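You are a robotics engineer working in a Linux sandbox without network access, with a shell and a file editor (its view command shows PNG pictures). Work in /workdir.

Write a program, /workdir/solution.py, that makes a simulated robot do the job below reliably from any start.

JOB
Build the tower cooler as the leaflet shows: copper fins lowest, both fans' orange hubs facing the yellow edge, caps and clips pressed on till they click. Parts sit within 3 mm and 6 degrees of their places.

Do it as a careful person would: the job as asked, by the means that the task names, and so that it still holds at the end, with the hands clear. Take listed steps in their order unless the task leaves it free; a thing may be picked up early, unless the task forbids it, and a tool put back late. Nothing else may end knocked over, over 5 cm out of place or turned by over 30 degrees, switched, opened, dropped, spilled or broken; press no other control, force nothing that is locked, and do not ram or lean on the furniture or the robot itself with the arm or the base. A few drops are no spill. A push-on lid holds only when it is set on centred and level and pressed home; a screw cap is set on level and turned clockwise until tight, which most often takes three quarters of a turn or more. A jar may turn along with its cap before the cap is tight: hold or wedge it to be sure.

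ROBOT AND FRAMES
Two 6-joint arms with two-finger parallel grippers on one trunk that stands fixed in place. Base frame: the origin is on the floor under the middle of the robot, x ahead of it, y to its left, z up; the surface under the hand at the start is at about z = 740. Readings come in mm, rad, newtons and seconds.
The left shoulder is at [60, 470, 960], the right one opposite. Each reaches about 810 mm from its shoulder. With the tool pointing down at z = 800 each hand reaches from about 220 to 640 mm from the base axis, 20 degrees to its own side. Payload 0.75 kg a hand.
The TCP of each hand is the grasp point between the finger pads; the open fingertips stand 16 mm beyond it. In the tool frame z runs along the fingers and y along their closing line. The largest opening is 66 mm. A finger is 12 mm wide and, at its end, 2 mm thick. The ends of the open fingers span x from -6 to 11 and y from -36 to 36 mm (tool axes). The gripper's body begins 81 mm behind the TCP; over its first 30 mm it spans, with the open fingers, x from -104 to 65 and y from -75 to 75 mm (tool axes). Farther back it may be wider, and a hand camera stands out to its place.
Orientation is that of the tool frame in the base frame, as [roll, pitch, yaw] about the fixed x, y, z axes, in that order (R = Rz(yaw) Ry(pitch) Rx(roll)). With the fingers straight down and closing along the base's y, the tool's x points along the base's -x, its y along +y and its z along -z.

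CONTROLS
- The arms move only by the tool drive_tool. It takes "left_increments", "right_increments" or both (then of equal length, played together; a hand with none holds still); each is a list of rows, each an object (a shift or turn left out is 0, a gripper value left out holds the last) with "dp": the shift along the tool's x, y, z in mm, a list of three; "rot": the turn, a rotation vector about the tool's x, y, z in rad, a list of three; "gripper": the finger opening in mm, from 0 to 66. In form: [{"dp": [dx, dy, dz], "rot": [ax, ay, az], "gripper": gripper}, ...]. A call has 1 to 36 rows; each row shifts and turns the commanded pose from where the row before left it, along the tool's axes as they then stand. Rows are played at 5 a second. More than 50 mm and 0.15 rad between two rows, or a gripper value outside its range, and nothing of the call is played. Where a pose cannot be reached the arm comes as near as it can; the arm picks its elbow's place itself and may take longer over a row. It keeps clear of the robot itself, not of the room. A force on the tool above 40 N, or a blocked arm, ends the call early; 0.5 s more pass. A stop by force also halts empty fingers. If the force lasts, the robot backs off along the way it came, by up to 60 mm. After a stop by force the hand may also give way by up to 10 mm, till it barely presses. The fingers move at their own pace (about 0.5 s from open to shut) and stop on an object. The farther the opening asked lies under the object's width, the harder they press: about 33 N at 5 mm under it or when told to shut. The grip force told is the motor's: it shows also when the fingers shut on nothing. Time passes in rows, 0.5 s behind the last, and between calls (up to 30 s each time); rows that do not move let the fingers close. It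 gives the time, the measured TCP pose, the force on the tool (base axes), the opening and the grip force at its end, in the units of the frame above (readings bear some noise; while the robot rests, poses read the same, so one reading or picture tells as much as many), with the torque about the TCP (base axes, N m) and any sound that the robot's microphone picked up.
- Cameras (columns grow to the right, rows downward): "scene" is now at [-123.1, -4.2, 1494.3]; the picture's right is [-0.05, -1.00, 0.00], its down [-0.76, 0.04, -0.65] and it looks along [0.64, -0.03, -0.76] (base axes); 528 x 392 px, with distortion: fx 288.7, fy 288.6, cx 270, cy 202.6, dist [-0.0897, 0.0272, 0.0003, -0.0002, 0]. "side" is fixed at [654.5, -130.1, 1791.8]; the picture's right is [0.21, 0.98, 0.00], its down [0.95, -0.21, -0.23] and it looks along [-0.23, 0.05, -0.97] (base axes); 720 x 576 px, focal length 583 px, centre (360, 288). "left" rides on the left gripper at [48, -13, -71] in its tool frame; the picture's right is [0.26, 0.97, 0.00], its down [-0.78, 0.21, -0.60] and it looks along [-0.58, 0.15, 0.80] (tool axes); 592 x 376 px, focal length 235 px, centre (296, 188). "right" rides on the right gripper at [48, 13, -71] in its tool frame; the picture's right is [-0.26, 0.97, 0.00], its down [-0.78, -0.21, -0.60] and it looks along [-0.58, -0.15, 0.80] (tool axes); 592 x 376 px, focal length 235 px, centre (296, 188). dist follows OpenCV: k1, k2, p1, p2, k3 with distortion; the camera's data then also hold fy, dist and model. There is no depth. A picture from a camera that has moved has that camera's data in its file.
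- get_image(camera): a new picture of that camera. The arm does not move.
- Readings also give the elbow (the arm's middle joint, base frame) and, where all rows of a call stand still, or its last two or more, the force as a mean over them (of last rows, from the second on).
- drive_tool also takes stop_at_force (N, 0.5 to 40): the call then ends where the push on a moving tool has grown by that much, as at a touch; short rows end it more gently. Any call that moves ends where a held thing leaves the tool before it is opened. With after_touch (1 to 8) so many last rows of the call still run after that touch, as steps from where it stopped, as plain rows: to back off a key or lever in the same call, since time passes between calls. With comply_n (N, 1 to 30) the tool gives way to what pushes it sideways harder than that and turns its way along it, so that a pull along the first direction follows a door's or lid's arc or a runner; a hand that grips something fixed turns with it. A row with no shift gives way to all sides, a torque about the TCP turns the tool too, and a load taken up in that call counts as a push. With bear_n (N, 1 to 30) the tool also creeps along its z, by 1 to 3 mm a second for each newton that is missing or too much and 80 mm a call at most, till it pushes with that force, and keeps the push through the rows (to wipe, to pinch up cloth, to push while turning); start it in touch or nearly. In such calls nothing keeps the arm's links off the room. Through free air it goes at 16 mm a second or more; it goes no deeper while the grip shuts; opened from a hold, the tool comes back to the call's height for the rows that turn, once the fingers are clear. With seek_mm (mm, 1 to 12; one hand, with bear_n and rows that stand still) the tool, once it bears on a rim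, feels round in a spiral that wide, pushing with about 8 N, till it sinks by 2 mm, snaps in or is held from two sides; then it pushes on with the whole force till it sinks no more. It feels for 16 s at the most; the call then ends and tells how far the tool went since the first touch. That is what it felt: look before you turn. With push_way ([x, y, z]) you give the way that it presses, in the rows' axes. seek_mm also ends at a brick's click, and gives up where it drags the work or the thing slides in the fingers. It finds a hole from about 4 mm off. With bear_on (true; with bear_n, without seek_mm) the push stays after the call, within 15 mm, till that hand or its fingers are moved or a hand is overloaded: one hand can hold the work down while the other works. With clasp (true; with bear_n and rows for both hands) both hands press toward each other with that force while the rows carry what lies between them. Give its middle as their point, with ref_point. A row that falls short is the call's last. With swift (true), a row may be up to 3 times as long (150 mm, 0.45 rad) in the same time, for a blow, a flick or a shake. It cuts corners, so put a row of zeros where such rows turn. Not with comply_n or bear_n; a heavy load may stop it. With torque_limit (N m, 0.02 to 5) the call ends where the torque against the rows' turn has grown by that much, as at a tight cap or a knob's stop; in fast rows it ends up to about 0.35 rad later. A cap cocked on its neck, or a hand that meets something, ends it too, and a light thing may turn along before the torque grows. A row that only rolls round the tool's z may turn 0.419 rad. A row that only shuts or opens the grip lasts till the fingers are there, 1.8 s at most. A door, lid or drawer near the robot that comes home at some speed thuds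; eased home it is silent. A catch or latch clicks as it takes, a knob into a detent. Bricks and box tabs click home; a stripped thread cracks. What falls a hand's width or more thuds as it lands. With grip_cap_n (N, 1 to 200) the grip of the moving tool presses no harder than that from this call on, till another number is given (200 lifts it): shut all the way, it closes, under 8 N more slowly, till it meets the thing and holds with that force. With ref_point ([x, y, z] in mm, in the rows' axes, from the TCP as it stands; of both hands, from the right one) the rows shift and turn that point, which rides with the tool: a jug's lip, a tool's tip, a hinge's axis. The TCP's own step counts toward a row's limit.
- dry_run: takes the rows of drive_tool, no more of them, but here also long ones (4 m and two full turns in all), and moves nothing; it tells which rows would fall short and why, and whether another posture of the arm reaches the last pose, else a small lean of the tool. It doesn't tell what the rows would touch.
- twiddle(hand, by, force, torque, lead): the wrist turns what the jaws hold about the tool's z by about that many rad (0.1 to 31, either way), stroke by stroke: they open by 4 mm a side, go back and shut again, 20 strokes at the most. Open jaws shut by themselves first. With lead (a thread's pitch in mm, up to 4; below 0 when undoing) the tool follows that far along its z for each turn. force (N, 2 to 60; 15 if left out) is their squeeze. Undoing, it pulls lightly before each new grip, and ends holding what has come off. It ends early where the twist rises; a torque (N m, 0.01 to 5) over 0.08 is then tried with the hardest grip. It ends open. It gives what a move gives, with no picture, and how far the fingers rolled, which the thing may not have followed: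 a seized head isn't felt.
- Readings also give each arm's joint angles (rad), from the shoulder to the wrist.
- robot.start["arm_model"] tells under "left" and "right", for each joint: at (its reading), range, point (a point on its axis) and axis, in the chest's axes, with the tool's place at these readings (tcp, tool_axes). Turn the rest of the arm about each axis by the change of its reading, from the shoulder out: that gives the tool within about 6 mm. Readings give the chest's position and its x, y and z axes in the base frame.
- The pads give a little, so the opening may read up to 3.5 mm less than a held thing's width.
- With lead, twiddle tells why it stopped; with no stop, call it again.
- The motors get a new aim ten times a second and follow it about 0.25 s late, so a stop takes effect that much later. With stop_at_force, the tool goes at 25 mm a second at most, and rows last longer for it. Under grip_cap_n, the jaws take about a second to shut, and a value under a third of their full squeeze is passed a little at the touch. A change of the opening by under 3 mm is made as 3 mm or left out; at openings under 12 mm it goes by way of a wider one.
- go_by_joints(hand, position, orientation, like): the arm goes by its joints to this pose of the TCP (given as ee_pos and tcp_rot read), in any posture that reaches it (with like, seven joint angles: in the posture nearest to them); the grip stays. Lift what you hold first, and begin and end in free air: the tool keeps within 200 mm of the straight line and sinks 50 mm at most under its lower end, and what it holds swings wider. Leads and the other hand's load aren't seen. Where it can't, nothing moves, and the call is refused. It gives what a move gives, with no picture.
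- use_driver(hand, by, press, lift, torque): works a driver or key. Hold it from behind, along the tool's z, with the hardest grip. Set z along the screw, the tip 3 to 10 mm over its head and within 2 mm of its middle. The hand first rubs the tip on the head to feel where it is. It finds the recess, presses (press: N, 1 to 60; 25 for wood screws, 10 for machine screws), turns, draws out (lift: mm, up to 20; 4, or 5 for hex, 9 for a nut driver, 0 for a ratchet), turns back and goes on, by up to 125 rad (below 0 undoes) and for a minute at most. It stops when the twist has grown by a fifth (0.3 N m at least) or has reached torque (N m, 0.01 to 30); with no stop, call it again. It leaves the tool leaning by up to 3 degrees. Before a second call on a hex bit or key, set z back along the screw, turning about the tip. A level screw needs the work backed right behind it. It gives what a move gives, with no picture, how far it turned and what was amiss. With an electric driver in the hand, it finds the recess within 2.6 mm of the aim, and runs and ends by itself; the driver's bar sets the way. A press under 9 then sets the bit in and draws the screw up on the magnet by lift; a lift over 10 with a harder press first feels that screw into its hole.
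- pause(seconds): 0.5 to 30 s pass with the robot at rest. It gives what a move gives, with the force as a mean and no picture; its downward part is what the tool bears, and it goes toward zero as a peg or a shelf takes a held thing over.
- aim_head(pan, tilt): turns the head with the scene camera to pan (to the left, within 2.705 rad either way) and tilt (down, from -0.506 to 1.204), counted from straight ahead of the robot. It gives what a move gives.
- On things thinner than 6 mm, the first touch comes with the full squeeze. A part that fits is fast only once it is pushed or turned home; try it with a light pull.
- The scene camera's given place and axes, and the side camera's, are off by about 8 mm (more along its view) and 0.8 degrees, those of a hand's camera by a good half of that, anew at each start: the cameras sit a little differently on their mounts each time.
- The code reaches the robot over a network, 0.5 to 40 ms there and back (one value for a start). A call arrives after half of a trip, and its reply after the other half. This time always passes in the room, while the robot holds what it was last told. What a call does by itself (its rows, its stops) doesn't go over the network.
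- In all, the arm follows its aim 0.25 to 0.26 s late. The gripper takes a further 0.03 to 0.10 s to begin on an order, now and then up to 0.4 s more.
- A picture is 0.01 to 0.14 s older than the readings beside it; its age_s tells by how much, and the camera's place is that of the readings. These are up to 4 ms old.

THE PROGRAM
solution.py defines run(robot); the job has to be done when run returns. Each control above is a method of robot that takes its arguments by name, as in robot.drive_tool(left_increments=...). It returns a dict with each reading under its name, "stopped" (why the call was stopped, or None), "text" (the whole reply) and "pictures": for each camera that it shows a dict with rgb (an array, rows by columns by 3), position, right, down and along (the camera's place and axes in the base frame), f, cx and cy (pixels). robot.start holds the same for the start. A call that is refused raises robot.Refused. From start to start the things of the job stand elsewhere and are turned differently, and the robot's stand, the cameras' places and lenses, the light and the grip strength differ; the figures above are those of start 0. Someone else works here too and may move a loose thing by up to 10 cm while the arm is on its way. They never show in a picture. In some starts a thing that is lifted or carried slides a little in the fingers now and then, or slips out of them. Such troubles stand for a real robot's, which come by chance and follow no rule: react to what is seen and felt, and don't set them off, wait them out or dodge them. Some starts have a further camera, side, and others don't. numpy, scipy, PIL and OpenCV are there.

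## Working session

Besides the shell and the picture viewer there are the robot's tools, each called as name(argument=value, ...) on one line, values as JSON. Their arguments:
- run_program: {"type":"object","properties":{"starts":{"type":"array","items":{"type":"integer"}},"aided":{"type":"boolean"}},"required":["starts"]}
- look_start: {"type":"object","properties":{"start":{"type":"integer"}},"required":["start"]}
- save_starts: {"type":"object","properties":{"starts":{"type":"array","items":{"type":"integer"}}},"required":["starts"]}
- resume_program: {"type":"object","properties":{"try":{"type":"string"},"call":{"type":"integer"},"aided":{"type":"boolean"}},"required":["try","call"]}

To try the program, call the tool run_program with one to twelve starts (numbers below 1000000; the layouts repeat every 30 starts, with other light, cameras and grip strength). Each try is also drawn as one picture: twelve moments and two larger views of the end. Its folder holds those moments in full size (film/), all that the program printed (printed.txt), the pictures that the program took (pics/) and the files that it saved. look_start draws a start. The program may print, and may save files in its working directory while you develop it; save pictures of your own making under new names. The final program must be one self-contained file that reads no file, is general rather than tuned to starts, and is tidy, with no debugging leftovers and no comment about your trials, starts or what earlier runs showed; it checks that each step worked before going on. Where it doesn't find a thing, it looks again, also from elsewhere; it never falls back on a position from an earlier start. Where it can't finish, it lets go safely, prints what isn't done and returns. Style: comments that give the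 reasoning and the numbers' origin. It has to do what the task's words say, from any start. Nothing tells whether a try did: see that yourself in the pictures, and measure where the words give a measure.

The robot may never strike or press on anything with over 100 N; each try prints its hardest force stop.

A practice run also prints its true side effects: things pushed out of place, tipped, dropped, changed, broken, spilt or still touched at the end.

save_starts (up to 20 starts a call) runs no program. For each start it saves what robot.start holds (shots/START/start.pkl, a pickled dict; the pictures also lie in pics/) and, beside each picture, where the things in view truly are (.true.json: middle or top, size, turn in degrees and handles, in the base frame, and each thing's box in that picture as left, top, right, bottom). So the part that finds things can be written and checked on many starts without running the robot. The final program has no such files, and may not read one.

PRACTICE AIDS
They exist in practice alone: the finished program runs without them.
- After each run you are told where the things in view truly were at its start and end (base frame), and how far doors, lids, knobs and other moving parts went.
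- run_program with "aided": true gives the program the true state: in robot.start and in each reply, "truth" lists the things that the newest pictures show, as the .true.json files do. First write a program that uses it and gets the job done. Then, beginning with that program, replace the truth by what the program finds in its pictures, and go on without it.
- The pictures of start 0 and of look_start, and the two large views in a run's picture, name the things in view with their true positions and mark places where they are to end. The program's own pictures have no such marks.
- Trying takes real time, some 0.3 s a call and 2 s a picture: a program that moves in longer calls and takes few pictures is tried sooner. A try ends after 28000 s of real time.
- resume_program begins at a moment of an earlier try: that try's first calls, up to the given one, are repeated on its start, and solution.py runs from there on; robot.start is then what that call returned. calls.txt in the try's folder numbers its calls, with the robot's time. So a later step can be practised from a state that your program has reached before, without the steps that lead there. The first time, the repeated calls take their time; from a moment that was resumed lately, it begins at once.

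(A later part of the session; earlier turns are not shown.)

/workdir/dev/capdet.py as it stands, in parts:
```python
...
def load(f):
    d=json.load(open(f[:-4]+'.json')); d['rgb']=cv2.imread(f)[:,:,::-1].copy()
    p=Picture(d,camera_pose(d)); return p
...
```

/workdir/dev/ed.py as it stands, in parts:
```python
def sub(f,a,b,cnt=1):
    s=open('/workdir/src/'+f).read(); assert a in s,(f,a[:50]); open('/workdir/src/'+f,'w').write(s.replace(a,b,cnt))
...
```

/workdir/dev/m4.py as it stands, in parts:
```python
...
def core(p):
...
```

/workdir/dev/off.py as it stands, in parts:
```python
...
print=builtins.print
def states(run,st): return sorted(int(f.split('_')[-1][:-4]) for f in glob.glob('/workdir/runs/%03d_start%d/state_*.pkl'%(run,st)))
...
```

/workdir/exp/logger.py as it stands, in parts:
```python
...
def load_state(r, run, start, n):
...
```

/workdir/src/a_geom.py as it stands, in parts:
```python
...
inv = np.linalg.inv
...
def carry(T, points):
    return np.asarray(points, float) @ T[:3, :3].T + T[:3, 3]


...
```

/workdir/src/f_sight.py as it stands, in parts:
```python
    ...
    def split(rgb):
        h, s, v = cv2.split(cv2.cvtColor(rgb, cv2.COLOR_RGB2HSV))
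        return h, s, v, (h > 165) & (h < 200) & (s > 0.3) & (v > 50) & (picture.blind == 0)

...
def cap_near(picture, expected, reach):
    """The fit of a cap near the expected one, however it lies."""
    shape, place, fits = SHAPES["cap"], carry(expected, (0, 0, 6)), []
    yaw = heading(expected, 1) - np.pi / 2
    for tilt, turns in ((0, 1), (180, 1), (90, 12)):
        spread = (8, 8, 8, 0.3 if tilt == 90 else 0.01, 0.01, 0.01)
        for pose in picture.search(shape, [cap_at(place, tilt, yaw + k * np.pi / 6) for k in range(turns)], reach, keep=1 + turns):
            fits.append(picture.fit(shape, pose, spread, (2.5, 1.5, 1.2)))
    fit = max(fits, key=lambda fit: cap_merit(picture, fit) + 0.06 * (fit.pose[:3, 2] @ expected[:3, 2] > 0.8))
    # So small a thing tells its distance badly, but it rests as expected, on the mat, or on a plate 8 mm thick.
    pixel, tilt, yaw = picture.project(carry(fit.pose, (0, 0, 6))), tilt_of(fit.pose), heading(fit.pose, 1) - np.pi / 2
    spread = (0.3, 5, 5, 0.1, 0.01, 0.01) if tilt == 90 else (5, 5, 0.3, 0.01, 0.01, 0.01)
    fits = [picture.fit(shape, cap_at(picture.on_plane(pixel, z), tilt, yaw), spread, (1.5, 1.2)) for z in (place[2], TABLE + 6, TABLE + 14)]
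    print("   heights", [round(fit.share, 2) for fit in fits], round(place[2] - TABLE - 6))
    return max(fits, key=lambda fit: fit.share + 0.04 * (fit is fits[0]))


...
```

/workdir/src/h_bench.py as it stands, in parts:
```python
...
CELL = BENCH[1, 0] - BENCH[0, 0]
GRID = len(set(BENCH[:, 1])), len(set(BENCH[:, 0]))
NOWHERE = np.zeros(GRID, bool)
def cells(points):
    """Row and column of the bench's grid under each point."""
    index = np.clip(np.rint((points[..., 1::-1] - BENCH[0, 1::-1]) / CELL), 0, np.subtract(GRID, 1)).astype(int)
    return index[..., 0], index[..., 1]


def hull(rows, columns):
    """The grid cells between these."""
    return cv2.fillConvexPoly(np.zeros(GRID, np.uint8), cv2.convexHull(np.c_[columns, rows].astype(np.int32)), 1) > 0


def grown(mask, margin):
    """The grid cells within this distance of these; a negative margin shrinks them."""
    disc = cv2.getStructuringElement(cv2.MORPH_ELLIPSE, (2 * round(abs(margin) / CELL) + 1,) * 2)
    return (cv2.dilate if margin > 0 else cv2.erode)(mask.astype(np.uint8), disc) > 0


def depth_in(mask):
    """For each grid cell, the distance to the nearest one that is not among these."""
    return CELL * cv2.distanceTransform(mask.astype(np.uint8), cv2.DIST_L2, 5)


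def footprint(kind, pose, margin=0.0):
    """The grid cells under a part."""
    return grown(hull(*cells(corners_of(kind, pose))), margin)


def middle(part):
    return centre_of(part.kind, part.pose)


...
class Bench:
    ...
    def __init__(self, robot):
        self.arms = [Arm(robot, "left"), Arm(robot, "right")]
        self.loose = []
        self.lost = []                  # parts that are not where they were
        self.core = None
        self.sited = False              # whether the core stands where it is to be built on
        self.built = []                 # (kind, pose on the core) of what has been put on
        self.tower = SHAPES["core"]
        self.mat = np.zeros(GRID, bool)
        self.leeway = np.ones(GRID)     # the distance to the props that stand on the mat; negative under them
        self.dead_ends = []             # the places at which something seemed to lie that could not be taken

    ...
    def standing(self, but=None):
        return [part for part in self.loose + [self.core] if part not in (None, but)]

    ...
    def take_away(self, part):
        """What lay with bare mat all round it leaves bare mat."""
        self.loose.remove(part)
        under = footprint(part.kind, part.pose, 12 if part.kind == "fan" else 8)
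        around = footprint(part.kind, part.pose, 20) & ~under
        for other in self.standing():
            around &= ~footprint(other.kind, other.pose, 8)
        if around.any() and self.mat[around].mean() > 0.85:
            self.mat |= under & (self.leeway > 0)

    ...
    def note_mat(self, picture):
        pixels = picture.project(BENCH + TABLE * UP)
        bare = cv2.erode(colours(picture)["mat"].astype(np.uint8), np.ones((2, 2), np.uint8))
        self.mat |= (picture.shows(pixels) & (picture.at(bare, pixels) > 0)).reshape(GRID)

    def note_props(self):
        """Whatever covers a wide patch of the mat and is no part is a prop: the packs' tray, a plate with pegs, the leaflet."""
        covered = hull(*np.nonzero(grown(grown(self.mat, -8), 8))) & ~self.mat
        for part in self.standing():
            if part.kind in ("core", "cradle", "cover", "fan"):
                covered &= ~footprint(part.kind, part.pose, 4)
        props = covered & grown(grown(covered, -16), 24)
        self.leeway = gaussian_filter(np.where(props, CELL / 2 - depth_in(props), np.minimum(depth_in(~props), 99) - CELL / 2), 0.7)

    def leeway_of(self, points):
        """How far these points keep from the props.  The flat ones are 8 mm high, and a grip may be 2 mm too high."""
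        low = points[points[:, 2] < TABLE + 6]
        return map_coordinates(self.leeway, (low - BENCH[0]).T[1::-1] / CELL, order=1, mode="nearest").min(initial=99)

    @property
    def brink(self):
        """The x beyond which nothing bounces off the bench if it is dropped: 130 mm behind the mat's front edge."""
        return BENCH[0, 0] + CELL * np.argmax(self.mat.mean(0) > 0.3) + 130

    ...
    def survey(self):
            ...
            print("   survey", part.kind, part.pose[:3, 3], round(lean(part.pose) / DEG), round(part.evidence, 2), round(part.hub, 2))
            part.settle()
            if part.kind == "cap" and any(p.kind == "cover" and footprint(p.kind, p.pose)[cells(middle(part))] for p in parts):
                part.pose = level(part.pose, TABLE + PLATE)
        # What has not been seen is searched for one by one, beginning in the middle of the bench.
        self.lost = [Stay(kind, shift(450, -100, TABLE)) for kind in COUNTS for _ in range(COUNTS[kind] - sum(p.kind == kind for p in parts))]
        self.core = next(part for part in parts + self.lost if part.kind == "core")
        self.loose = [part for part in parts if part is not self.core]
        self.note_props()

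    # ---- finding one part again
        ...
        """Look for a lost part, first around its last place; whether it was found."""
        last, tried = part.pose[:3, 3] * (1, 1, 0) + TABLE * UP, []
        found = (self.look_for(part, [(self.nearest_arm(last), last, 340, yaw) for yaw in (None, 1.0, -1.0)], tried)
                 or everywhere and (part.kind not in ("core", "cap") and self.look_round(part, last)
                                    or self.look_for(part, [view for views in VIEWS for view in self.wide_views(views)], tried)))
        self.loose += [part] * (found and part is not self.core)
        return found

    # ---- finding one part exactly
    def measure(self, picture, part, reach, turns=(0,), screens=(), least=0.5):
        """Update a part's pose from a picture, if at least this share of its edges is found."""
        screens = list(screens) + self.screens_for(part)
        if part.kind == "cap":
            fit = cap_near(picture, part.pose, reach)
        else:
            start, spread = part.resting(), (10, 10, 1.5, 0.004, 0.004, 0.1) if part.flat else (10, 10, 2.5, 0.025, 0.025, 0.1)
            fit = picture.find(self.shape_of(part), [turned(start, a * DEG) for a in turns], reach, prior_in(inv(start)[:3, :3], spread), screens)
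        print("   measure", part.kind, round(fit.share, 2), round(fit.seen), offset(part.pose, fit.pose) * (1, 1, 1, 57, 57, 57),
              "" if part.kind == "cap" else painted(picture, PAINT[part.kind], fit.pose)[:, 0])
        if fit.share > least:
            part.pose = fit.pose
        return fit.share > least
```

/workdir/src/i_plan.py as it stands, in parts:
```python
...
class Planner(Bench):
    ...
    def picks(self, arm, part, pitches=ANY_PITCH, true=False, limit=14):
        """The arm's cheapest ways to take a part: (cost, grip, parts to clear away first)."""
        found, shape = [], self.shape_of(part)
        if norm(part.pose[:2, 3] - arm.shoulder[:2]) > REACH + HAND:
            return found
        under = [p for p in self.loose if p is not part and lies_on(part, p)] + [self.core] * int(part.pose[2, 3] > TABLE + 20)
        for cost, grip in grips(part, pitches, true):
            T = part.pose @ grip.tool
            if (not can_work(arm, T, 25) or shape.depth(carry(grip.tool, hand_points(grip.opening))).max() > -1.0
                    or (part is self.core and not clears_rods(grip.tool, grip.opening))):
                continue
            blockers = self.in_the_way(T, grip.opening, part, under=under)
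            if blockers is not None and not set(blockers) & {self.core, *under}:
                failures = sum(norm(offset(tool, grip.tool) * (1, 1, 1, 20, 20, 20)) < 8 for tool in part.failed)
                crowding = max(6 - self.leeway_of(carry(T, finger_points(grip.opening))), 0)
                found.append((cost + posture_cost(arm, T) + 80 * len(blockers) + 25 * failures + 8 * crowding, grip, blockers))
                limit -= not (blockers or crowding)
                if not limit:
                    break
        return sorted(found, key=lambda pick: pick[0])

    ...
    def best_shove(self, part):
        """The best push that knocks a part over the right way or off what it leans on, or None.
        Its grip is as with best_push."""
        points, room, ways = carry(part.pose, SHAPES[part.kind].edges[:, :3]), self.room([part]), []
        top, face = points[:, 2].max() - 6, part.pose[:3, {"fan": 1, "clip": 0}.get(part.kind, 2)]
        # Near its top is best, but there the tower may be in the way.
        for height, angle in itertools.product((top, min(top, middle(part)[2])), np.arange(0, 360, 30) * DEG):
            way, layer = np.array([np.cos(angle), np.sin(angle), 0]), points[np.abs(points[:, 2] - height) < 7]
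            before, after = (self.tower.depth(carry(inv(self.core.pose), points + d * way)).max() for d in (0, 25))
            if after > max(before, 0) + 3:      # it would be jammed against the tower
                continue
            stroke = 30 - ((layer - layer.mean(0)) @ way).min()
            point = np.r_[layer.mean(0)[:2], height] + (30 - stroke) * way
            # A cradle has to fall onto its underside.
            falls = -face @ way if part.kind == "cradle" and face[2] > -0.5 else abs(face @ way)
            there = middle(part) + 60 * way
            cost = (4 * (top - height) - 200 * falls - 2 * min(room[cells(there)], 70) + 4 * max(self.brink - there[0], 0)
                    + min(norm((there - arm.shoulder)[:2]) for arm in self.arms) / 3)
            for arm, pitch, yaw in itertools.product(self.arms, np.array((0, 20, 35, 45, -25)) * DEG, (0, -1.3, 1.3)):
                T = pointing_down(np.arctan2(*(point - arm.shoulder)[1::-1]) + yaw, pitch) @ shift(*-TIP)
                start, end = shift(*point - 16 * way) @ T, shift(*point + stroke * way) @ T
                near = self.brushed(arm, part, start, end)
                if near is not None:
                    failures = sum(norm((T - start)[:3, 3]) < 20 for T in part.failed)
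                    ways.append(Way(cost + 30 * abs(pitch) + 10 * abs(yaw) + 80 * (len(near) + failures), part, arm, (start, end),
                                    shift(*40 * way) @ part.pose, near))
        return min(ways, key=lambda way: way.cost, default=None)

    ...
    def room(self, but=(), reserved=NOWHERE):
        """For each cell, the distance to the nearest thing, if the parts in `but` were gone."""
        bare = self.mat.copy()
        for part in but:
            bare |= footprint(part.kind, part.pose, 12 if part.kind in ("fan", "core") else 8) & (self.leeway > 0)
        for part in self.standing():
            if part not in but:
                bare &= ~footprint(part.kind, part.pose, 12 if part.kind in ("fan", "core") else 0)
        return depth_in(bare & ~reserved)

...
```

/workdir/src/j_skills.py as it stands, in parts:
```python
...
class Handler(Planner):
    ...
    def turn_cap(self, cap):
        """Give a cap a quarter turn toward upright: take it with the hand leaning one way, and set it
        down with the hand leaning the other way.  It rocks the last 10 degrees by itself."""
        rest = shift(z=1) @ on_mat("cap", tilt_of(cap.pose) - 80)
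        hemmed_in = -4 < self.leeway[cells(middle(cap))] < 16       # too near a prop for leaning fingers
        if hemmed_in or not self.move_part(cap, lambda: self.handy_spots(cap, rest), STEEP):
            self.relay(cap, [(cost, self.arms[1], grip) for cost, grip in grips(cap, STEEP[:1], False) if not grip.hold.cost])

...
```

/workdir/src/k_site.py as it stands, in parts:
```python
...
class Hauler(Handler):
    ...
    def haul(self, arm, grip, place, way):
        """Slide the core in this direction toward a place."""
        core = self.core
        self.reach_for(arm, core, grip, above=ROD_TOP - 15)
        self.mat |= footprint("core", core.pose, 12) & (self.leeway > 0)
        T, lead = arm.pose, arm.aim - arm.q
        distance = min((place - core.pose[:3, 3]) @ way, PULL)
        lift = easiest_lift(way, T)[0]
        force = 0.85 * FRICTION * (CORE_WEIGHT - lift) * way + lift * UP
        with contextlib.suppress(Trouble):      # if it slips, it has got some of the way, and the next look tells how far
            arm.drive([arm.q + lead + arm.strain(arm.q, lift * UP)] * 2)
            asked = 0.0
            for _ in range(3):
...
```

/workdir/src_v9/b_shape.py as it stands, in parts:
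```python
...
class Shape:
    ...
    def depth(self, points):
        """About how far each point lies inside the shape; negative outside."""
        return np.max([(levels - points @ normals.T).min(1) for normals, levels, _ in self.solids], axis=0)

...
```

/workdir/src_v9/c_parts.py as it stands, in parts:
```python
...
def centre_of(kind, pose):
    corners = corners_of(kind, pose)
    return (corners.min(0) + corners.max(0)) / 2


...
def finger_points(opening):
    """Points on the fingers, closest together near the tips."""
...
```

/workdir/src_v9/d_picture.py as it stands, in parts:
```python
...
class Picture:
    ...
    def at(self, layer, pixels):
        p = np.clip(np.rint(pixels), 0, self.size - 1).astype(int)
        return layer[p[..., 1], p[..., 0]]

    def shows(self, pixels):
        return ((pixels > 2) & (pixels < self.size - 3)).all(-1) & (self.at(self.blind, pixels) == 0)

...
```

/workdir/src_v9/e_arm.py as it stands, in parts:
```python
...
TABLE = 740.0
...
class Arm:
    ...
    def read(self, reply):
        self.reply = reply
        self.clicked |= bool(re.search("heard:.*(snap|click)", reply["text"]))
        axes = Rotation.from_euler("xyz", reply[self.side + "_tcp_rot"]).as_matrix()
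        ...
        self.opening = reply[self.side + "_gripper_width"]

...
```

```bash
cd /workdir && cat > dev/t1.py <<'E'
import sys; sys.path.insert(0,'/workdir/dev')
from off import *
np.set_printoptions(precision=1,suppress=True,linewidth=200)
L=pickle.load(open('/workdir/runs/059_start208/log.pkl','rb'))
for e in L[495:533]:
    o=e['out']; t=[x for x in (o.get('truth') or []) if 'cap' in x['name'] and x['middle'][2]<800]
    print(e['n'],e['name'],np.array(o.get('right_ee_pos',[0])),np.array(o.get('right_tcp_rot',[0]))*57.3,o.get('right_gripper_width'),o.get('right_force'),t[:1] if e['name']=='get_image' else '')
print([x['name'] for x in L[497]['out']['truth']])
E
python dev/t1.py | cut -c1-330; sed -n 15,110p src/g_world.py
```

```text
        self.hub = hub_vote(picture, fit.pose, screens) if kind == "fan" else 0.0
        self.misfit = 0.0       # against the other sightings of the part: the sum of six squared deviations
        # Blur makes a part look a little larger or smaller, so its distance is less sure than the fit says.
        along = np.r_[carry(inv(fit.pose), picture.eye), 0, 0, 0] * 0.012
        self.variance = inv(fit.info + np.diag([1e-4] * 3 + [1.0] * 3)) + np.outer(along, along)

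    @property
    def pose(self):
        return self.arm.pose_at(self.q) @ self.arm.mount @ self.seen

    def turn_like(self, pose):
        """All but the core look the same after half a turn, and a cap after any."""
        if self.kind == "cap":
            self.seen = self.seen @ turn(z=heading(pose) - heading(self.pose))
        elif self.kind != "core" and self.pose[:3, 0] @ pose[:3, 0] < 0:
            flip = np.array([-1, -1, 1, -1, -1, 1])
            self.seen, self.hub, self.variance = self.seen @ HALF_TURN, -self.hub, self.variance * np.outer(flip, flip)

    def linearise(self, pose):
        """The miss against this pose, and its change with each of the arm's errors."""
        frames = [shift(*self.arm.errors[6:9]) @ T for T in self.arm.chain(self.q + self.arm.errors[:6])]
        here = frames[-1] @ step(self.arm.errors[9:]) @ self.arm.mount @ self.seen
        axes = np.array([T[:3, k] for T, k in zip(frames, JOINT_AXES)] + list(frames[-1][:3, :3].T))
        pivots = np.array([T[:3, 3] for T in frames[:6] + frames[-1:] * 3])
        turns = np.c_[np.cross(axes, here[:3, 3] - pivots), axes]
        shifts = np.c_[np.vstack([np.eye(3), axes[6:]]), np.zeros((6, 3))]
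        twists = np.vstack([turns[:6], shifts, turns[6:]])
        return offset(pose, here), (twists.reshape(-1, 3) @ pose[:3, :3]).reshape(-1, 6).T


class Stay:
    """A part's time in one place, with the sightings of it there."""

    def __init__(self, kind, pose, sightings=()):
        self.kind, self.pose, self.sightings = kind, pose, list(sightings)
        self.rest = shift(z=TABLE + 3) if kind == "cap" else RESTS[kind][0]     # a pose with its height and tilt
        self.flat = kind not in ("cap", "clip")     # whether those are sure, as it lies on the mat or on its pegs
        self.failed = []                            # the hand's poses, in its frame, that did not take it

    def lay(self, pose, flat, rest=None):
        self.pose, self.rest, self.flat, self.failed = pose, pose if rest is None else rest, flat, []

    def resting(self):
        """The pose, put back to the known height and tilt; one picture tells those too poorly."""
        pose = self.pose @ turn(*np.cross(self.rest[2, :3], self.pose[2, :3]))
        return shift(z=self.rest[2, 3] - pose[2, 3]) @ pose

    @property
    def evidence(self):
        return sum(s.share - 0.55 for s in self.sightings)

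    @property
    def hub(self):
        return sum(s.hub for s in self.sightings)

    @property
    def doubtful(self):
        """It takes two or three sightings to be sure of a part, and a sight of a fan's face."""
        return self.evidence < 0.6 or (self.kind == "fan" and abs(self.hub) < 0.3 and not self.awkward)

    @property
    def sunken(self):
        """Whether it would reach deeper into the bench than a picture errs."""
        return corners_of(self.kind, self.pose)[:, 2].min() < TABLE - 7

    @property
    def awkward(self):
        """Whether it lies so that no grip suits it."""
        return self.kind != "cap" and (lean(self.pose) > 120 * DEG if self.kind == "clip" else lean(self.pose) > 40 * DEG)

    def settle(self):
        """Round the pose off to the way that the part must be lying."""
        if self.hub < 0:
            self.pose = self.pose @ HALF_TURN
        above = self.pose[2, 3] - TABLE
        if self.kind == "cap" and above < 12.5:       # on the mat, or on something 8 mm thick
            self.pose = level(self.pose, TABLE + 8 * (above > 3.8))
        elif self.kind != "cap" and not self.flat:
            if self.kind == "fan":      # it is the same on each of its edges
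                self.pose = max((self.pose @ FAN_FACE @ turn(z=k * np.pi / 2) @ inv(FAN_FACE) for k in range(4)), key=lambda pose: pose[2, 2])
            rests = [on_mat(self.kind, tilt_of(self.pose))] + [lie.rest for lie in lies_of(self.kind) if self.kind != "clip"]
            rests = [rest for rest in rests if (np.abs(self.pose[2] - rest[2]) < (0.05, 0.04, 0.12, 3.5)).all()]
            self.lay(self.pose, bool(rests), *rests[:1])
            self.pose = self.resting()

    def rest_error(self):
        """How far the pose is from lying as expected, in deviations, and the derivative."""
        up = self.pose[2, :3]
        tilt = 0.003 if self.flat or self.kind == "cap" else 0.07 if self.kind == "clip" else 0.3
        spread = np.array([tilt, tilt, tilt, 1.0 if self.flat else 10.0])
        J = np.zeros((4, 6))
        J[:3, 3:], J[3, :3] = np.cross(np.eye(3), up), up
        return (self.pose[2] - self.rest[2]) / spread, J / spread[:, None]


def adjust(arms, stays, rounds=4):Traceback (most recent call last):
  File "/workdir/dev/t1.py", line 6, in <module>
    o=e['out']; t=[x for x in (o.get('truth') or []) if 'cap' in x['name'] and x['middle'][2]<800]
                                                                               ~^^^^^^^^^^
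KeyError: 'middle'
```

```bash
cd /workdir && cat > dev/t1.py <<'E'
import sys; sys.path.insert(0,'/workdir/dev')
from off import *
np.set_printoptions(precision=1,suppress=True,linewidth=200)
L=pickle.load(open('/workdir/runs/059_start208/log.pkl','rb'))
print(L[497]['out']['truth'])
for e in L[495:533]:
    o=e['out']; t=[x for x in (o.get('truth') or []) if 'cap' in x['name'] and list(x.values())[1][2]<800]
    print(e['n'],e['name'],np.array(o.get('right_ee_pos',[0])),np.array(o.get('right_tcp_rot',[0]))*57.3,o.get('right_gripper_width'),o.get('right_force'),[list(x.values())[1:4] for x in t[:1]] if e['name']=='get_image' else '')
E
python dev/t1.py | cut -c1-1500
```

```text
[{'name': 'cooler core', 'centre': [340.0, 4.0, 796.0], 'size': [130.0, 110.0, 112.0], 'yaw': 69.0, 'tilt': 0, 'foot_top_z': [740.0, 852.0]}, {'name': 'fan cradle', 'centre': [340.0, 3.0, 779.0], 'size': [88.0, 102.0, 22.0], 'yaw': 69.0, 'tilt': 0, 'foot_top_z': [768.0, 790.0]}, {'name': 'copper fin pack', 'centre': [340.0, 3.0, 788.0], 'size': [80.0, 44.0, 8.0], 'yaw': -111.0, 'tilt': 0, 'foot_top_z': [784.0, 792.0]}, {'name': 'copper fin pack', 'centre': [340.0, 4.0, 797.0], 'size': [80.0, 44.0, 8.0], 'yaw': 69.0, 'tilt': 0, 'foot_top_z': [792.0, 801.0]}, {'name': 'aluminium fin pack', 'centre': [340.0, 4.0, 822.0], 'size': [80.0, 44.0, 8.0], 'yaw': 70.0, 'tilt': 0, 'foot_top_z': [818.0, 826.0]}, {'name': 'aluminium fin pack', 'centre': [341.0, 4.0, 814.0], 'size': [80.0, 44.0, 8.0], 'yaw': -111.0, 'tilt': 0, 'foot_top_z': [809.0, 818.0]}, {'name': 'aluminium fin pack', 'centre': [340.0, 4.0, 805.0], 'size': [80.0, 44.0, 8.0], 'yaw': -111.0, 'tilt': 0, 'foot_top_z': [801.0, 809.0]}, {'name': 'aluminium fin pack', 'centre': [341.0, 4.0, 830.0], 'size': [80.0, 44.0, 8.0], 'yaw': 69.0, 'tilt':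 0, 'foot_top_z': [826.0, 835.0]}, {'name': 'top cover', 'centre': [340.0, 4.0, 839.0], 'size': [80.0, 44.0, 8.0], 'yaw': -111.0, 'tilt': 0, 'foot_top_z': [835.0, 843.0]}, {'name': 'cooler fan', 'centre': [531.0, -237.0, 780.0], 'size': [80.0, 25.0, 80.0], 'yaw': 44.0, 'tilt': 0, 'foot_top_z': [740.0, 820.0]}, {'name': 'cooler fan', 'centre': [439.0, -99.0, 780.0], 'size': [80.0, 25.0, 80
496 drive_tool [324.8  -4.8 863.8] [ 179.8    1.8 -128. ] 20.8 [1.5, 1.5, -0.3] 
497 drive_tool [ 403.1 -370.1  821.1] [-179.9   22.9  -75.4] 25.6 [1.7, 0.1, -0.2] 
498 get_image [0] [0.] None None [[[391.0, -330.0, 746.0], [12.0, 12.0, 12.0], -159.0]]
499 drive_tool [ 394.4 -333.4  782.6] [-179.8   22.6  -75.9] 25.6 [1.3, -0.1, -0.2] 
500 get_image [0] [0.] None None [[[391.0, -330.0, 746.0], [12.0, 12.0, 12.0], -159.0]]
501 drive_tool [ 391.8 -333.9  899.6] [179.9  22.5 -75.7] 25.6 [-0.4, -0.3, -1.8] 
502 drive_tool [ 389.9 -323.   826.9] [179.9  -1.1 108.6] 19.8 [0.9, -0.4, 1.4] 
503 get_image [0] [0.] None None [[[391.0, -330.0, 746.0], [12.0, 12.0, 12.0], -159.0]]
504 drive_tool [ 396.1 -332.   785.9] [179.9  -1.1 108.7] 19.8 [-0.1, 0.6, 1.5] 
505 get_image [0] [0.] None None [[[391.0, -330.0, 746.0], [12.0, 12.0, 12.0], -159.0]]
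506 drive_tool [ 397.4 -333.9  777.2] [179.4  -0.4 107. ] 19.8 [0.3, -0.3, 1.6] 
507 drive_tool [ 395.  -333.8  768.8] [180.   -0.6 106.6] 19.8 [-2.8, -1.2, 0.7] 
508 drive_tool [ 396.4 -334.4  765.3] [179.8  -0.4 107. ] 19.8 [-2.3, -0.7, 0.7] 
509 drive_tool [ 399.4 -332.9  767.9] [179.3  -0.5 106.9] 0.0 [-2.5, -1.2, 7.2] 
510 drive_tool [ 399.5 -333.3  768.2] [179.3  -0.4 107. ] 19.8 [-0.2, -0.9, 0.0] 
511 drive_tool [ 398.4 -332.5  895.3] [179.3  -0.9 107.1] 19.8 [-0.1, -0.4, -2.4] 
512 drive_tool [ 364.1 -330.  1009.3] [ 179.5    0.3 -157.8] 0.0 [-0.2, -0.2, -2.1] 
513 get_image [0] [0.] None None [[[398.0, -327.0, 746.0], [12.0, 12.0, 12.0], -159.0]]
514 drive_tool [ 387.4 -371.3  940.3] [179.1   0.  155.6] 0.0 [0.0, 0.3, 1.6] 
515 get_image [0] [0.] None None [[[398.0, -327.0, 746.0], [12.0, 12.0, 12.0], -159.0]]
516 drive_tool [ 386.2 -285.4  938.1] [ 179.3    0.  -159.3] 0.0 [-2.6, -1.3, -0.7] 
517 get_image [0] [0.] None None [[[398.0, -327.0, 746.0], [12.0, 12.0, 12.0], -159.0]]
518 drive_tool [ 402.9 -336.6  829.4] [-179.4    1.1  -72.8] 25.9 [0.4, 0.9, 0.6] 
519 get_image [0] [0.] None None [[[398.0, -327.0, 746.0], [12.0, 12.0, 12.0], -159.0]]
520 drive_tool [ 397.3 -322.8  777.7] [-179.2    1.   -73.3] 25.9 [0.7, 0.5, 1.7] 
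521 get_image [0] [0.] None None [[[398.0, -327.0, 746.0], [12.0, 12.0, 12.0], -159.0]]
522 drive_tool [ 395.  -322.6  769.7] [-179.9    1.2  -71.8] 25.9 [-2.7, -0.1, 0.3] 
523 drive_tool [ 396.7 -324.1  764.3] [-179.6    1.2  -71.7] 25.9 [-4.8, -0.5, 9.8] 
524 drive_tool [ 397.  -324.2  764. ] [-179.6    1.2  -71.7] 25.9 [-8.0, -2.5, 23.0] 
525 drive_tool [ 397.2 -324.   764. ] [-179.5    1.1  -71.7] 25.9 [-9.4, -3.0, 25.4] 
526 drive_tool [ 395.7 -324.1  894. ] [-179.7    1.1  -71.4] 25.9 [-0.1, -0.5, -1.9] 
527 drive_tool [ 417.1 -347.3  786.4] [ 179.5    0.7 -160.2] 0.0 [0.9, 0.0, 1.1] 
528 drive_tool [ 413.8 -345.2  775.5] [ 179.5    0.7 -160.6] 0.0 [1.3, -0.3, 0.5] 
529 drive_tool [ 412.5 -346.1  767.5] [ 179.6    0.3 -160.2] 0.0 [-1.8, -0.1, 1.2] 
530 drive_tool [ 413.2 -346.2  763.8] [ 179.8    0.4 -160.3] 0.0 [-0.4, 0.2, 1.3] 
531 drive_tool [ 389.5 -302.   765.5] [ 179.3    0.6 -161.1] 0.0 [2.0, -1.3, -1.4] 
532 drive_tool [ 386.2 -301.   787.3] [ 179.5    0.2 -160.8] 0.0 [0.8, 0.4, -2.4] 
533 drive_tool [ 384.3 -300.7  895.7] [ 179.2    0.4 -160.2] 0.0 [-1.1, -0.4, -2.3] 
```

```bash
cd /workdir && grep -n "cannot be taken" -B14 -A22 runs/059_start180/debug.txt | cut -c1-200; grep -n "met something" -B12 -A16 runs/059_start147/debug.txt | cut -c1-200; cat dev/leeway.py
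```

```text
275- 523    hover h 6 miss [ 0.   -0.43  6.56]
276- 525    push 6 [-0.12  1.4   0.89] [-2.5, 4.1, 7.2] 0.0 False
277- 526    push 10 [0.09 0.89 0.72] [0.3, -0.9, 12.2] 0.0 False
278- 527    heard: snap
279- 527    push 14 [-0.02  0.29  0.04] [-0.3, 0.3, 15.0] 0.0 True
280- 529   STEP 15 clip
281- 532    measure clip 0.77 198 [-2.11 -0.6  -1.22  0.19  2.87 -1.41] [0.95 0.94]
282- 534    measure clip 0.67 164 [-1.77  0.18 -0.39  0.47  3.52  1.03] [0.9  0.78]
283- 538    pick clip right pitch 0 skew 0 miss [ 0.71  1.23 -0.28] width 9.0 9.3 27.8
284- 540    load clip 0.68 98 [-1.76  0.2  -0.52 -0.55  0.41  0.22]
285- 542    load clip 0.65 98 [ 0.17  0.05  0.16  0.18 -0.11  0.  ]
286- 542    LOAD clip 0.79 97 [-3.18  0.59  0.7   0.79 -0.08  3.36]
287- 544    put miss [-0.1  -0.77  1.18]
288- 548    measure clip 0.77 169 [ 3.33 -2.24 -1.09 -0.29 -0.02 -0.11] [0.9  0.78]
289: 548 Once more, as the clip seems to lie where it cannot be taken.
290- 556    examine clip [286.79  11.34 745.44] 97 [[(0.92, False), (0.92, True), (0.87, False), (0.72, False), (0.96, False)], [(0.86, True), (0.81, False), (0.66, False), (0.93, False)], [(0.89, Tru
291- 558    measure clip 0.84 286 [ 1.15 -0.38 -0.54 -0.26  0.19 -0.04] [1.   0.78]
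292- 560    measure clip 0.78 286 [ 0.25  0.25 -0.73  0.33 -0.42  0.19] [1.   0.83]
293- 564    pick clip left pitch 0 skew 0 miss [-0.93  0.57 -0.76] width 9.0 9.3 28.1
294- 566    load clip 0.71 70 [-0.78  0.98  0.49  1.23 -0.28  0.23]
295- 566    meeting left [380.   0. 950.] -120.00000000000004 45.0
296- 568    load clip 0.77 71 [ 0.03  0.05 -0.06  0.03  0.18 -0.04]
297- 570    sees 0.75 154 [ 0.66 -0.39 -1.93 -0.24 -0.92 -0.52]
298- 572    sees 0.76 246 [ 0.22  0.33 -1.25 -0.09  0.38  0.23]
299- 578    took [-0.27  0.16 -0.14  0.18 -0.09  0.06] 9.0
300- 582    load clip 0.63 115 [ 0.18 -0.09  0.3   0.04  0.06  0.76]
301- 582    LOAD clip 0.94 113 [ 0.17  1.05  0.26 -0.59  0.11  0.59]
302- 584    load clip 0.8 114 [-0.08 -0.72 -0.04 -0.34 -0.52 -0.34]
303- 584    measure core 0.76 447 [ 0.67  0.11 -0.7   0.01 -0.15  0.22] [0.   0.14 0.5 ]
304- 591    hover h 2 miss [-0.64 -1.67  0.9 ]
305- 592    sinks to 5.0: 7.2 [-1.24  0.86 -0.12 -0.21  0.18] False
306- 593    stir 7.2 -> 3.3 [-0.65 -0.55] [0.4, -0.9, 0.1] False
307- 594    push 6 [-0.15 -0.35  0.7 ] [-0.9, 0.1, 8.1] 9.0 False
308- 595    push 9 [-0.05 -0.25  0.6 ] [-1.6, -1.6, 10.1] 9.0 False
309- 596    heard: snap
310- 596    push 12 [ 0.15 -0.56 -0.7 ] [0.7, 0.2, 15.1] 9.0 True
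311- 605 built 16 cpu 101
347- 708    hover h 2 miss [-1.1  -0.09  2.3 ]
348- 709    sinks to 55.7: 55.7 [-2.14  1.32 -0.11 -0.12 -0.07] True
349- 713    hover h 6 miss [-0.3  -0.19  7.16]
350- 715    hop 9.8 [ 0.95 35.47] [-1.4, -3.5, 0.4]
351- 719    hop -0.2 [ 0.63 35.79] [-1.7, -2.3, -0.4]
352- 720    load fan 0.85 230 [ 0.31  0.79  0.11  0.65 -0.28 -0.25]
353- 724    measure core 0.72 383 [-0.8  -0.39 -0.99  0.03  0.23 -0.13] [0.   0.21 0.5 ]
354- 724    over_seat fan 0.86 227 0 [ 0.42  1.3   0.06  0.17 -0.08 -0.09]
355- 724    near [ 0.42  1.3   0.06  0.17 -0.08 -0.09]
356- 724   STEP 14 clip
357- 726    measure clip 0.83 195 [ 1.58  0.25 -0.92 -0.23  3.75 -2.09] [0.9  0.89]
358- 728    measure clip 0.72 132 [ 3.3  -2.75 -0.08  0.07 -5.02  2.3 ] [0.85 0.78]
359: 732 Once more, as the fingers met something beside the clip.
360- 735    measure clip 0.85 146 [-0.08  0.06  0.14 -0.53  0.08 -0.06] [0.9  0.89]
361- 737    measure clip 0.79 115 [-0.1   0.25  0.19  0.49 -0.04  0.05] [0.85 0.72]
362- 741    pick clip right pitch 0 skew 0 miss [-0.15 -0.06  0.66] width 8.8 9.3 33.1
363- 743    load clip 0.7 70 [-0.34 -0.35 -0.31  0.61  0.45 -0.17]
364- 743    meeting right [430.   0. 950.] 59.99999999999999 45.0
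365- 746    load clip 0.71 70 [ 0.27 -0.02  0.12 -0.3   0.02  0.05]
366- 748    sees 0.78 233 [ 0.39 -1.24 -3.02  0.29 -2.23  1.81]
367- 750    sees 0.7 191 [ 0.21  0.54  1.2  -0.17  0.2  -0.21]
368- 756    took [-0.51 -1.33 -0.68  0.14 -0.23 -0.22] 8.8
369- 760    load clip 0.68 113 [ 0.09  0.07  0.28 -0.22  0.21 -0.57]
370- 762    load clip 0.74 103 [ 0.09  0.49  0.09 -0.21 -0.22  0.22]
371- 762    measure core 0.63 598 [ 0.3  -0.22 -0.82 -0.4   0.08  0.09] [0.   1.   0.83]
372- 769    hover h 2 miss [-1.15  0.03  1.59]
373- 770    sinks to 5.0: 7.2 [-2.41  0.66  0.07 -0.18  0.23] False
374- 771    stir 7.2 -> -0.5 [ 0.6  -0.48] [4.0, -5.5, 2.0] False
375- 772    push 6 [ 0.46 -0.05 -0.63] [3.6, -4.7, 10.2] 8.8 False
import sys; sys.path.insert(0,'/workdir/dev')
from off import *
ims=[]
for a in sys.argv[1:]:
    run,st=map(int,a.split(':')); b=load_state(None,run,st,states(run,st)[0])
    im=np.dstack([b.mat*90,b.mat*130,b.mat*60]).astype(np.uint8)
    im[b.leeway<0]=(0,0,200)
    for p in b.standing():
        f=footprint(p.kind,p.pose); im[f]=(im[f]*0.5+np.array((255,255,255) if p.kind!='core' else (0,140,255))*0.5)
    im=im.transpose(1,0,2)[::-1,::-1][:, 10:280]
    im=cv2.resize(im,None,fx=1.6,fy=1.6,interpolation=cv2.INTER_NEAREST); cv2.putText(im,a,(2,14),0,0.5,(0,255,255),1); ims.append(im)
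ims+=[ims[0]*0]*(-len(ims)%3)
cv2.imwrite('/workdir/v/a.png',np.vstack([np.hstack(ims[i:i+3]) for i in range(0,len(ims),3)]))
```

```bash
cd /workdir && cp -r src src_v10 && cat > /tmp/e.py <<'E'
exec(open('/workdir/dev/ed.py').read())
sub('h_bench.py','''        self.leeway = np.ones(GRID)     # the distance to the props that stand on the mat; negative under them
''','''        self.props = NOWHERE            # where other things than parts stand on the mat
        self.leeway = np.ones(GRID)     # the distance to those; negative under them
''')
sub('h_bench.py','''        self.mat |= (picture.shows(pixels) & (picture.at(bare, pixels) > 0)).reshape(GRID)

    def note_props(self):
        """Whatever covers a wide patch of the mat and is no part is a prop: the packs' tray, a plate with pegs, the leaflet."""
        covered = hull(*np.nonzero(grown(grown(self.mat, -8), 8))) & ~self.mat
        for part in self.standing():
            if part.kind in ("core", "cradle", "cover", "fan"):
                covered &= ~footprint(part.kind, part.pose, 4)
        props = covered & grown(grown(covered, -16), 24)
        self.leeway = gaussian_filter(np.where(props, CELL / 2 - depth_in(props), np.minimum(depth_in(~props), 99) - CELL / 2), 0.7)
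''','''        self.mat |= (picture.shows(pixels) & (picture.at(bare, pixels) > 0)).reshape(GRID)
        self.note_props(self.props & ~self.open_mat)

    @property
    def open_mat(self):
        """The bare mat, without the specks of it that are only mirrored in something."""
        return grown(grown(self.mat, -8), 8)

    def find_props(self):
        """Whatever covers a wide patch of the mat and is no part is a prop: the packs' tray, a plate with pegs, the leaflet."""
        covered = hull(*np.nonzero(self.open_mat)) & ~self.mat
        for part in self.standing():
            if part.kind in ("core", "cradle", "cover", "fan"):
                covered &= ~footprint(part.kind, part.pose, 4)
        self.note_props(covered & grown(grown(covered, -16), 24))

    def note_props(self, props):
        self.props = props
        self.leeway = gaussian_filter(np.where(props, CELL / 2 - depth_in(props), np.minimum(depth_in(~props), 99) - CELL / 2), 0.7)
''')
sub('h_bench.py','''        self.note_props()
''','''        self.find_props()
''')
sub('h_bench.py','''            self.mat |= under & (self.leeway > 0)''','''            self.mat |= under & ~self.props''')
sub('k_site.py','''footprint("core", core.pose, 12) & (self.leeway > 0)''','''footprint("core", core.pose, 12) & ~self.props''')
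sub('i_plan.py',''' else 8) & (self.leeway > 0)''',''' else 8) & ~self.props''')
sub('h_bench.py','''            fit = cap_near(picture, part.pose, reach)
''','''            fits = cap_near(picture, part.pose, reach)
            fit = max(fits, key=lambda fit: fit.share + 0.04 * (fit is fits[0]) + 0.2 * self.has_ground(part, fit.pose))
''')
sub('h_bench.py','''    # ---- finding one part exactly
''','''    # ---- finding one part exactly
    def has_ground(self, cap, pose):
        """Whether a cap could rest at this pose: on the mat, or well onto a prop or a part."""
        place = centre_of("cap", pose)
        return (place[2] < TABLE + 10 or self.leeway[cells(place)] < -3
                or any(footprint(p.kind, p.pose)[cells(place)] for p in self.standing(cap)))

''')
sub('f_sight.py','''    """The fit of a cap near the expected one, however it lies."""''','''    """Fits of a cap near the expected one, however it lies.  So small a thing tells its distance badly,
    so there is one for each height that it may rest at: as expected, on the mat, or on a plate 8 mm thick."""''')
sub('f_sight.py','''    # So small a thing tells its distance badly, but it rests as expected, on the mat, or on a plate 8 mm thick.
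''','')
sub('f_sight.py','''    return max(fits, key=lambda fit: fit.share + 0.04 * (fit is fits[0]))
''','''    return fits
''')
sub('i_plan.py','''crowding = max(6 - self.leeway_of(carry(T, finger_points(grip.opening))), 0)''','''crowding = max(10 - self.leeway_of(carry(T, finger_points(grip.opening))), 0)''')
sub('i_plan.py','''        top, face = points[:, 2].max() - 6, part''','''        top, face = points[:, 2].max() - 7, part''')
sub('i_plan.py','''            before, after = (self.tower.depth(carry(inv(self.core.pose), points + d * way)).max() for d in (0, 25))
            if after > max(before, 0) + 3:      # it would be jammed against the tower
                continue
''','''            before, after = (np.array([self.tower.depth(carry(inv(self.core.pose), P)).max(), -self.leeway_of(P)]) for P in (points, points + 25 * way))
            if (after > np.maximum(before, 0) + 3).any():       # it would be jammed against the tower, or shift a prop
                continue
''')
sub('j_skills.py','''        hemmed_in = -4 < self.leeway[cells(middle(cap))] < 16       # too near a prop for leaning fingers
''','''        hemmed_in = not cap.flat and -4 < self.leeway[cells(middle(cap))] < 16      # too near a prop for leaning fingers
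''')
E
python /tmp/e.py; grep -n "cap_near\|NOWHERE =" src/*.py | cut -c1-160; sed -n 1,54p src/h_bench.py; cat exp/logger.py
```

```text
src/f_sight.py:262:def cap_near(picture, expected, reach):
src/h_bench.py:10:NOWHERE = np.zeros(GRID, bool)
src/h_bench.py:338:            fits = cap_near(picture, part.pose, reach)
# Views that cover the bench: (x, y, the way the camera looks).  The second set looks from other
# sides, for what the first one missed.
VIEWS = [{"right": [(300, -110, 0.2), (420, -110, 0.2), (540, -110, 0.2), (670, -110, 0.2), (670, -380, 0.2), (540, -380, 0.2),
                    (420, -380, 0.2), (300, -380, 0.2), (400, -270, 1.7), (450, -80, 1.7), (520, -380, -1.2)],
          "left": [(300, 170, -0.2), (420, 170, -0.2), (540, 170, -0.2), (620, 60, -0.2), (400, 20, -1.8), (430, 250, 1.0)]},
         {"right": [(x, y, yaw) for y, yaw in ((-480, -1.0), (-330, 1.2), (-180, -0.6), (-30, 1.2)) for x in (290, 430, 570, 690)],
          "left": [(x, y, yaw) for y, yaw in ((300, -1.2), (120, 0.6)) for x in (300, 450, 600)]}]
CELL = BENCH[1, 0] - BENCH[0, 0]
GRID = len(set(BENCH[:, 1])), len(set(BENCH[:, 0]))
NOWHERE = np.zeros(GRID, bool)


def cells(points):
    """Row and column of the bench's grid under each point."""
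    index = np.clip(np.rint((points[..., 1::-1] - BENCH[0, 1::-1]) / CELL), 0, np.subtract(GRID, 1)).astype(int)
    return index[..., 0], index[..., 1]


def hull(rows, columns):
    """The grid cells between these."""
    return cv2.fillConvexPoly(np.zeros(GRID, np.uint8), cv2.convexHull(np.c_[columns, rows].astype(np.int32)), 1) > 0


def grown(mask, margin):
    """The grid cells within this distance of these; a negative margin shrinks them."""
    disc = cv2.getStructuringElement(cv2.MORPH_ELLIPSE, (2 * round(abs(margin) / CELL) + 1,) * 2)
    return (cv2.dilate if margin > 0 else cv2.erode)(mask.astype(np.uint8), disc) > 0


def depth_in(mask):
    """For each grid cell, the distance to the nearest one that is not among these."""
    return CELL * cv2.distanceTransform(mask.astype(np.uint8), cv2.DIST_L2, 5)


def footprint(kind, pose, margin=0.0):
    """The grid cells under a part."""
    return grown(hull(*cells(corners_of(kind, pose))), margin)


def middle(part):
    return centre_of(part.kind, part.pose)


def believed(stays):
    """The best attested stays of each kind.  Larger parts go first, and what would stand
    inside one of them is some detail of it."""
    chosen = []
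    for kind, count in COUNTS.items():
        taken = np.zeros(GRID, bool)
        for part in chosen:
            if part.kind != "cover" or kind == "fan":
                taken |= footprint(part.kind, part.pose, 20 if kind == "fan" and part.kind in PACKS else 0)
        candidates = [s for s in stays if s.kind == kind and (kind == "clip" or not taken[cells(middle(s))])]
        chosen += sorted(candidates, key=lambda s: -s.evidence)[:count]

# ---------------- dev logger
import pickle, time, traceback
np.set_printoptions(precision=2, suppress=True, linewidth=200)
import builtins
_dbg = open('debug.txt', 'w'); _R = []
def print(*a):
    builtins.print('%4d' % (_R[0].n if _R else 0), *a, file=_dbg, flush=True)
    if not str(a[0]).startswith(('  ', 'route')): builtins.print(_R[0].n if _R else 0, str(' '.join(map(str, a)))[-400:] if 'Traceback' in str(a[0]) else ' '.join(map(str, a))[:90])
class Logged:
    def __init__(s, r): s.r = r; s.start = r.start; s.Refused = r.Refused; s.log = []; s.truth = r.start.get('truth'); s.n = 0; _R.append(s)
    def __getattr__(s, name):
        f = getattr(s.r, name)
        def call(**kw):
            out = f(**kw); s.n += 1
            e = dict(name=name, kw=kw, out={k: v for k, v in out.items() if k != 'pictures'}, n=s.n)
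            if out.get('truth'): s.truth = out['truth']
            for l in out['text'].split('\n'):
                if l.startswith('heard'): print('   ' + l)
            e['out']['pictures'] = {c: {**p, 'rgb': cv2.imencode('.png', np.asarray(p['rgb']))[1].tobytes()} for c, p in (out.get('pictures') or {}).items() if name == 'get_image'}
            s.log.append(e); return out
        return call
    def save(s): pickle.dump(s.log, open('log.pkl', 'wb'))
NAME={'cooler core':'core','fan cradle':'cradle','copper fin pack':'copper','aluminium fin pack':'aluminium','top cover':'cover','cooler fan':'fan','pipe cap':'cap','fan clip':'clip'}
def save_state(b, n):
    pickle.dump(dict(arms=[{k: getattr(a, k) for k in ('side','shoulder','errors','q','aim','grip','opening','told_mount','mount')} for a in b.arms], sited=b.sited, leeway=b.leeway,
                     parts=[(p.kind, p.pose) for p in b.standing()], extra=[(p.rest, p.flat) for p in b.standing()], lost=[(p.kind, p.pose) for p in b.lost], mat=b.mat, built=b.built), open('state_%d.pkl' % n, 'wb'))
def load_state(r, run, start, n):
    import glob
    d = pickle.load(open(glob.glob('/workdir/runs/%03d_start%d/state_%d.pkl' % (run, start, n))[0], 'rb'))
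    real = Arm.__init__
    def fake(s, robot, side):
        s.grip = 0; s.__dict__.update(next(a for a in d['arms'] if a['side'] == side)); s.robot = robot; s.load = s.taken = s.grasp = s.held = s.hold = s.picture = None; s.clicked = False
    Arm.__init__ = fake; b = Builder(r); Arm.__init__ = real
    parts = [Stay(k, T) for k, T in d['parts']]; b.core = next(p for p in parts if p.kind == 'core'); b.loose = [p for p in parts if p.kind != 'core']; b.mat = d['mat']
    for p, (h, f) in zip(parts, d.get('extra', ())): p.rest, p.flat = (h if np.ndim(h) else level(p.pose, h) if f else p.pose), f
    b.sited = d.get('sited', True); b.lost = [Stay(k, T) for k, T in d.get('lost', ())]
    for k, T in d['built']: b.add_to_tower(k, T)
    if 'leeway' in d: b.leeway = d['leeway']
    else:
        first = min(int(f.split('_')[-1][:-4]) for f in glob.glob('/workdir/runs/%03d_start%d/state_*.pkl' % (run, start)))
        if n == first: b.note_props()
        else: b.leeway = load_state(None, run, start, first).leeway
    if r is not None: r.n = n
    return b
def tru(r, kind): return [(t['centre'], t['yaw'], t['tilt'], t['foot_top_z']) for t in r.truth if NAME.get(t['name']) == kind]
def job(r, b, upto=16, survey=True):
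    t = time.process_time()
    try:
        if survey: b.survey(); print('  survey', len(b.loose), [p.kind for p in b.lost])
        for k, (kind, seat) in list(enumerate(STEPS))[len(b.built):upto]:
            print('  STEP', k, kind); save_state(b, r.n); b.do_step(k, kind, seat)
    except Failure as e: print('FAIL', e)
    except Exception: print(traceback.format_exc())
    save_state(b, r.n)
    try:
        b.withdraw(); b.unload(); a = b.nearest_arm(b.core.pose[:3, 3])
        for yaw in (0.9, -0.9): b.view(a, b.core.pose[:3, 3] + 70 * UP, 230, yaw)
        b.stand_back(); r.get_image(camera='scene')
    except Exception: print(traceback.format_exc())
    print('built %d cpu %.0f' % (len(b.built), time.process_time() - t)); r.save()
def resync(b, run, start, n0, n1):
    """bring the arms' aims from the state at call n0 to call n1, by replaying the rows"""
    import glob
    L = pickle.load(open(glob.glob('/workdir/runs/%03d_start%d/log.pkl' % (run, start))[0], 'rb'))
    for arm in b.arms:
        T = arm.chain(arm.aim)[-1]
        for e in L:
            if n0 < e['n'] <= n1 and e['name'] == 'drive_tool':
                for row in e['kw'].get(arm.side + '_increments', ()):
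                    T = T @ step(np.r_[row['dp'], row['rot']]); arm.grip = row.get('gripper', arm.grip)
                last = e['out']
        arm.aim = arm.inverse(T); arm.read(last)
```

```bash
cd /workdir && python - <<'E'
s=open('exp/logger.py').read()
s=s.replace("leeway=b.leeway,","props=b.props,")
a=s.index("    if 'leeway' in d:"); e=s.index("    if r is not None: r.n = n")
s=s[:a]+"""    if 'props' in d: b.note_props(d['props'])
    else:
        first = min(int(f.split('_')[-1][:-4]) for f in glob.glob('/workdir/runs/%03d_start%d/state_*.pkl' % (run, start)))
        if n == first: b.find_props()
        else: b.note_props(load_state(None, run, start, first).props & ~b.open_mat)
"""+s[e:]
open('exp/logger.py','w').write(s)
E
cat > dev/t2.py <<'E'
import sys; sys.path.insert(0,'/workdir/dev')
from off import *
for d in sorted(glob.glob('/workdir/runs/05[0-9]_start*')):
    run,st=int(d.split('/')[-1][:3]),int(d.split('start')[-1]); S=states(run,st)
    if len(S)<10: continue
    out=[]
    for n in (S[0],S[8]):
        b=load_state(None,run,st,n)
        out.append([(int(middle(p)[2]-TABLE),int(round(b.leeway[cells(middle(p))])),'' if b.has_ground(p,p.pose) else 'NO') for p in b.loose if p.kind=='cap' and (middle(p)[2]>TABLE+10 or b.leeway[cells(middle(p))]<18)])
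    if out[0] or out[1]: print(run,st,st%30,out[0],out[1], b.props.sum(), load_state(None,run,st,S[0]).props.sum())
E
python dev/t2.py 2>&1 | cut -c1-200 | head -70
```

```text
51 0 0 [(14, -13, '')] [(14, -13, '')] 5808 6001
51 3 3 [(14, 97, '')] [] 6328 6600
51 7 7 [(14, -29, '')] [(14, -28, '')] 5679 5815
52 30 0 [(14, -11, '')] [(14, -11, '')] 5777 5937
52 41 11 [(14, 90, '')] [] 6229 6675
52 43 13 [(14, -26, '')] [(14, -26, '')] 7357 7737
52 46 16 [(14, -14, '')] [(14, -12, '')] 7107 7307
52 48 18 [(14, 97, '')] [] 6340 6729
52 49 19 [(14, -6, '')] [(14, -6, '')] 7324 7455
53 52 22 [(14, -23, ''), (14, 96, '')] [(14, 4, 'NO')] 6139 6724
53 54 24 [(14, -18, '')] [(14, -16, '')] 7206 7645
53 55 25 [(14, -38, '')] [(14, -38, '')] 6209 6553
53 57 27 [(6, 3, '')] [(6, 10, '')] 6155 6375
53 58 28 [(14, 70, ''), (6, 1, ''), (14, -35, '')] [(6, 1, ''), (14, -35, '')] 8854 9082
53 59 29 [(14, 97, ''), (14, 97, '')] [] 7300 7647
58 147 27 [(6, 7, '')] [(6, 10, '')] 6070 6305
58 150 0 [(14, -11, '')] [(14, -11, '')] 5739 5963
58 177 27 [(6, 3, '')] [(6, 10, '')] 6132 6353
58 178 28 [(14, 72, ''), (6, 1, ''), (14, -35, '')] [(6, 1, ''), (14, -35, '')] 8819 8978
59 147 27 [(6, 7, '')] [(6, 10, '')] 5996 6310
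59 178 28 [(14, 72, ''), (6, 2, ''), (14, -35, '')] [(6, 2, ''), (14, -35, '')] 8774 8952
59 180 0 [(14, -11, '')] [(14, -11, '')] 5593 5920
59 198 18 [(14, 97, '')] [] 6790 7166
59 202 22 [(14, -22, ''), (14, 97, '')] [(14, -3, '')] 6157 6712
59 204 24 [(14, -19, '')] [(14, -14, '')] 7204 7634
59 207 27 [(6, 6, '')] [(6, 10, '')] 6094 6327
59 208 28 [(14, 69, ''), (6, 2, ''), (14, -36, '')] [(6, 2, ''), (14, -36, '')] 8881 9109
```

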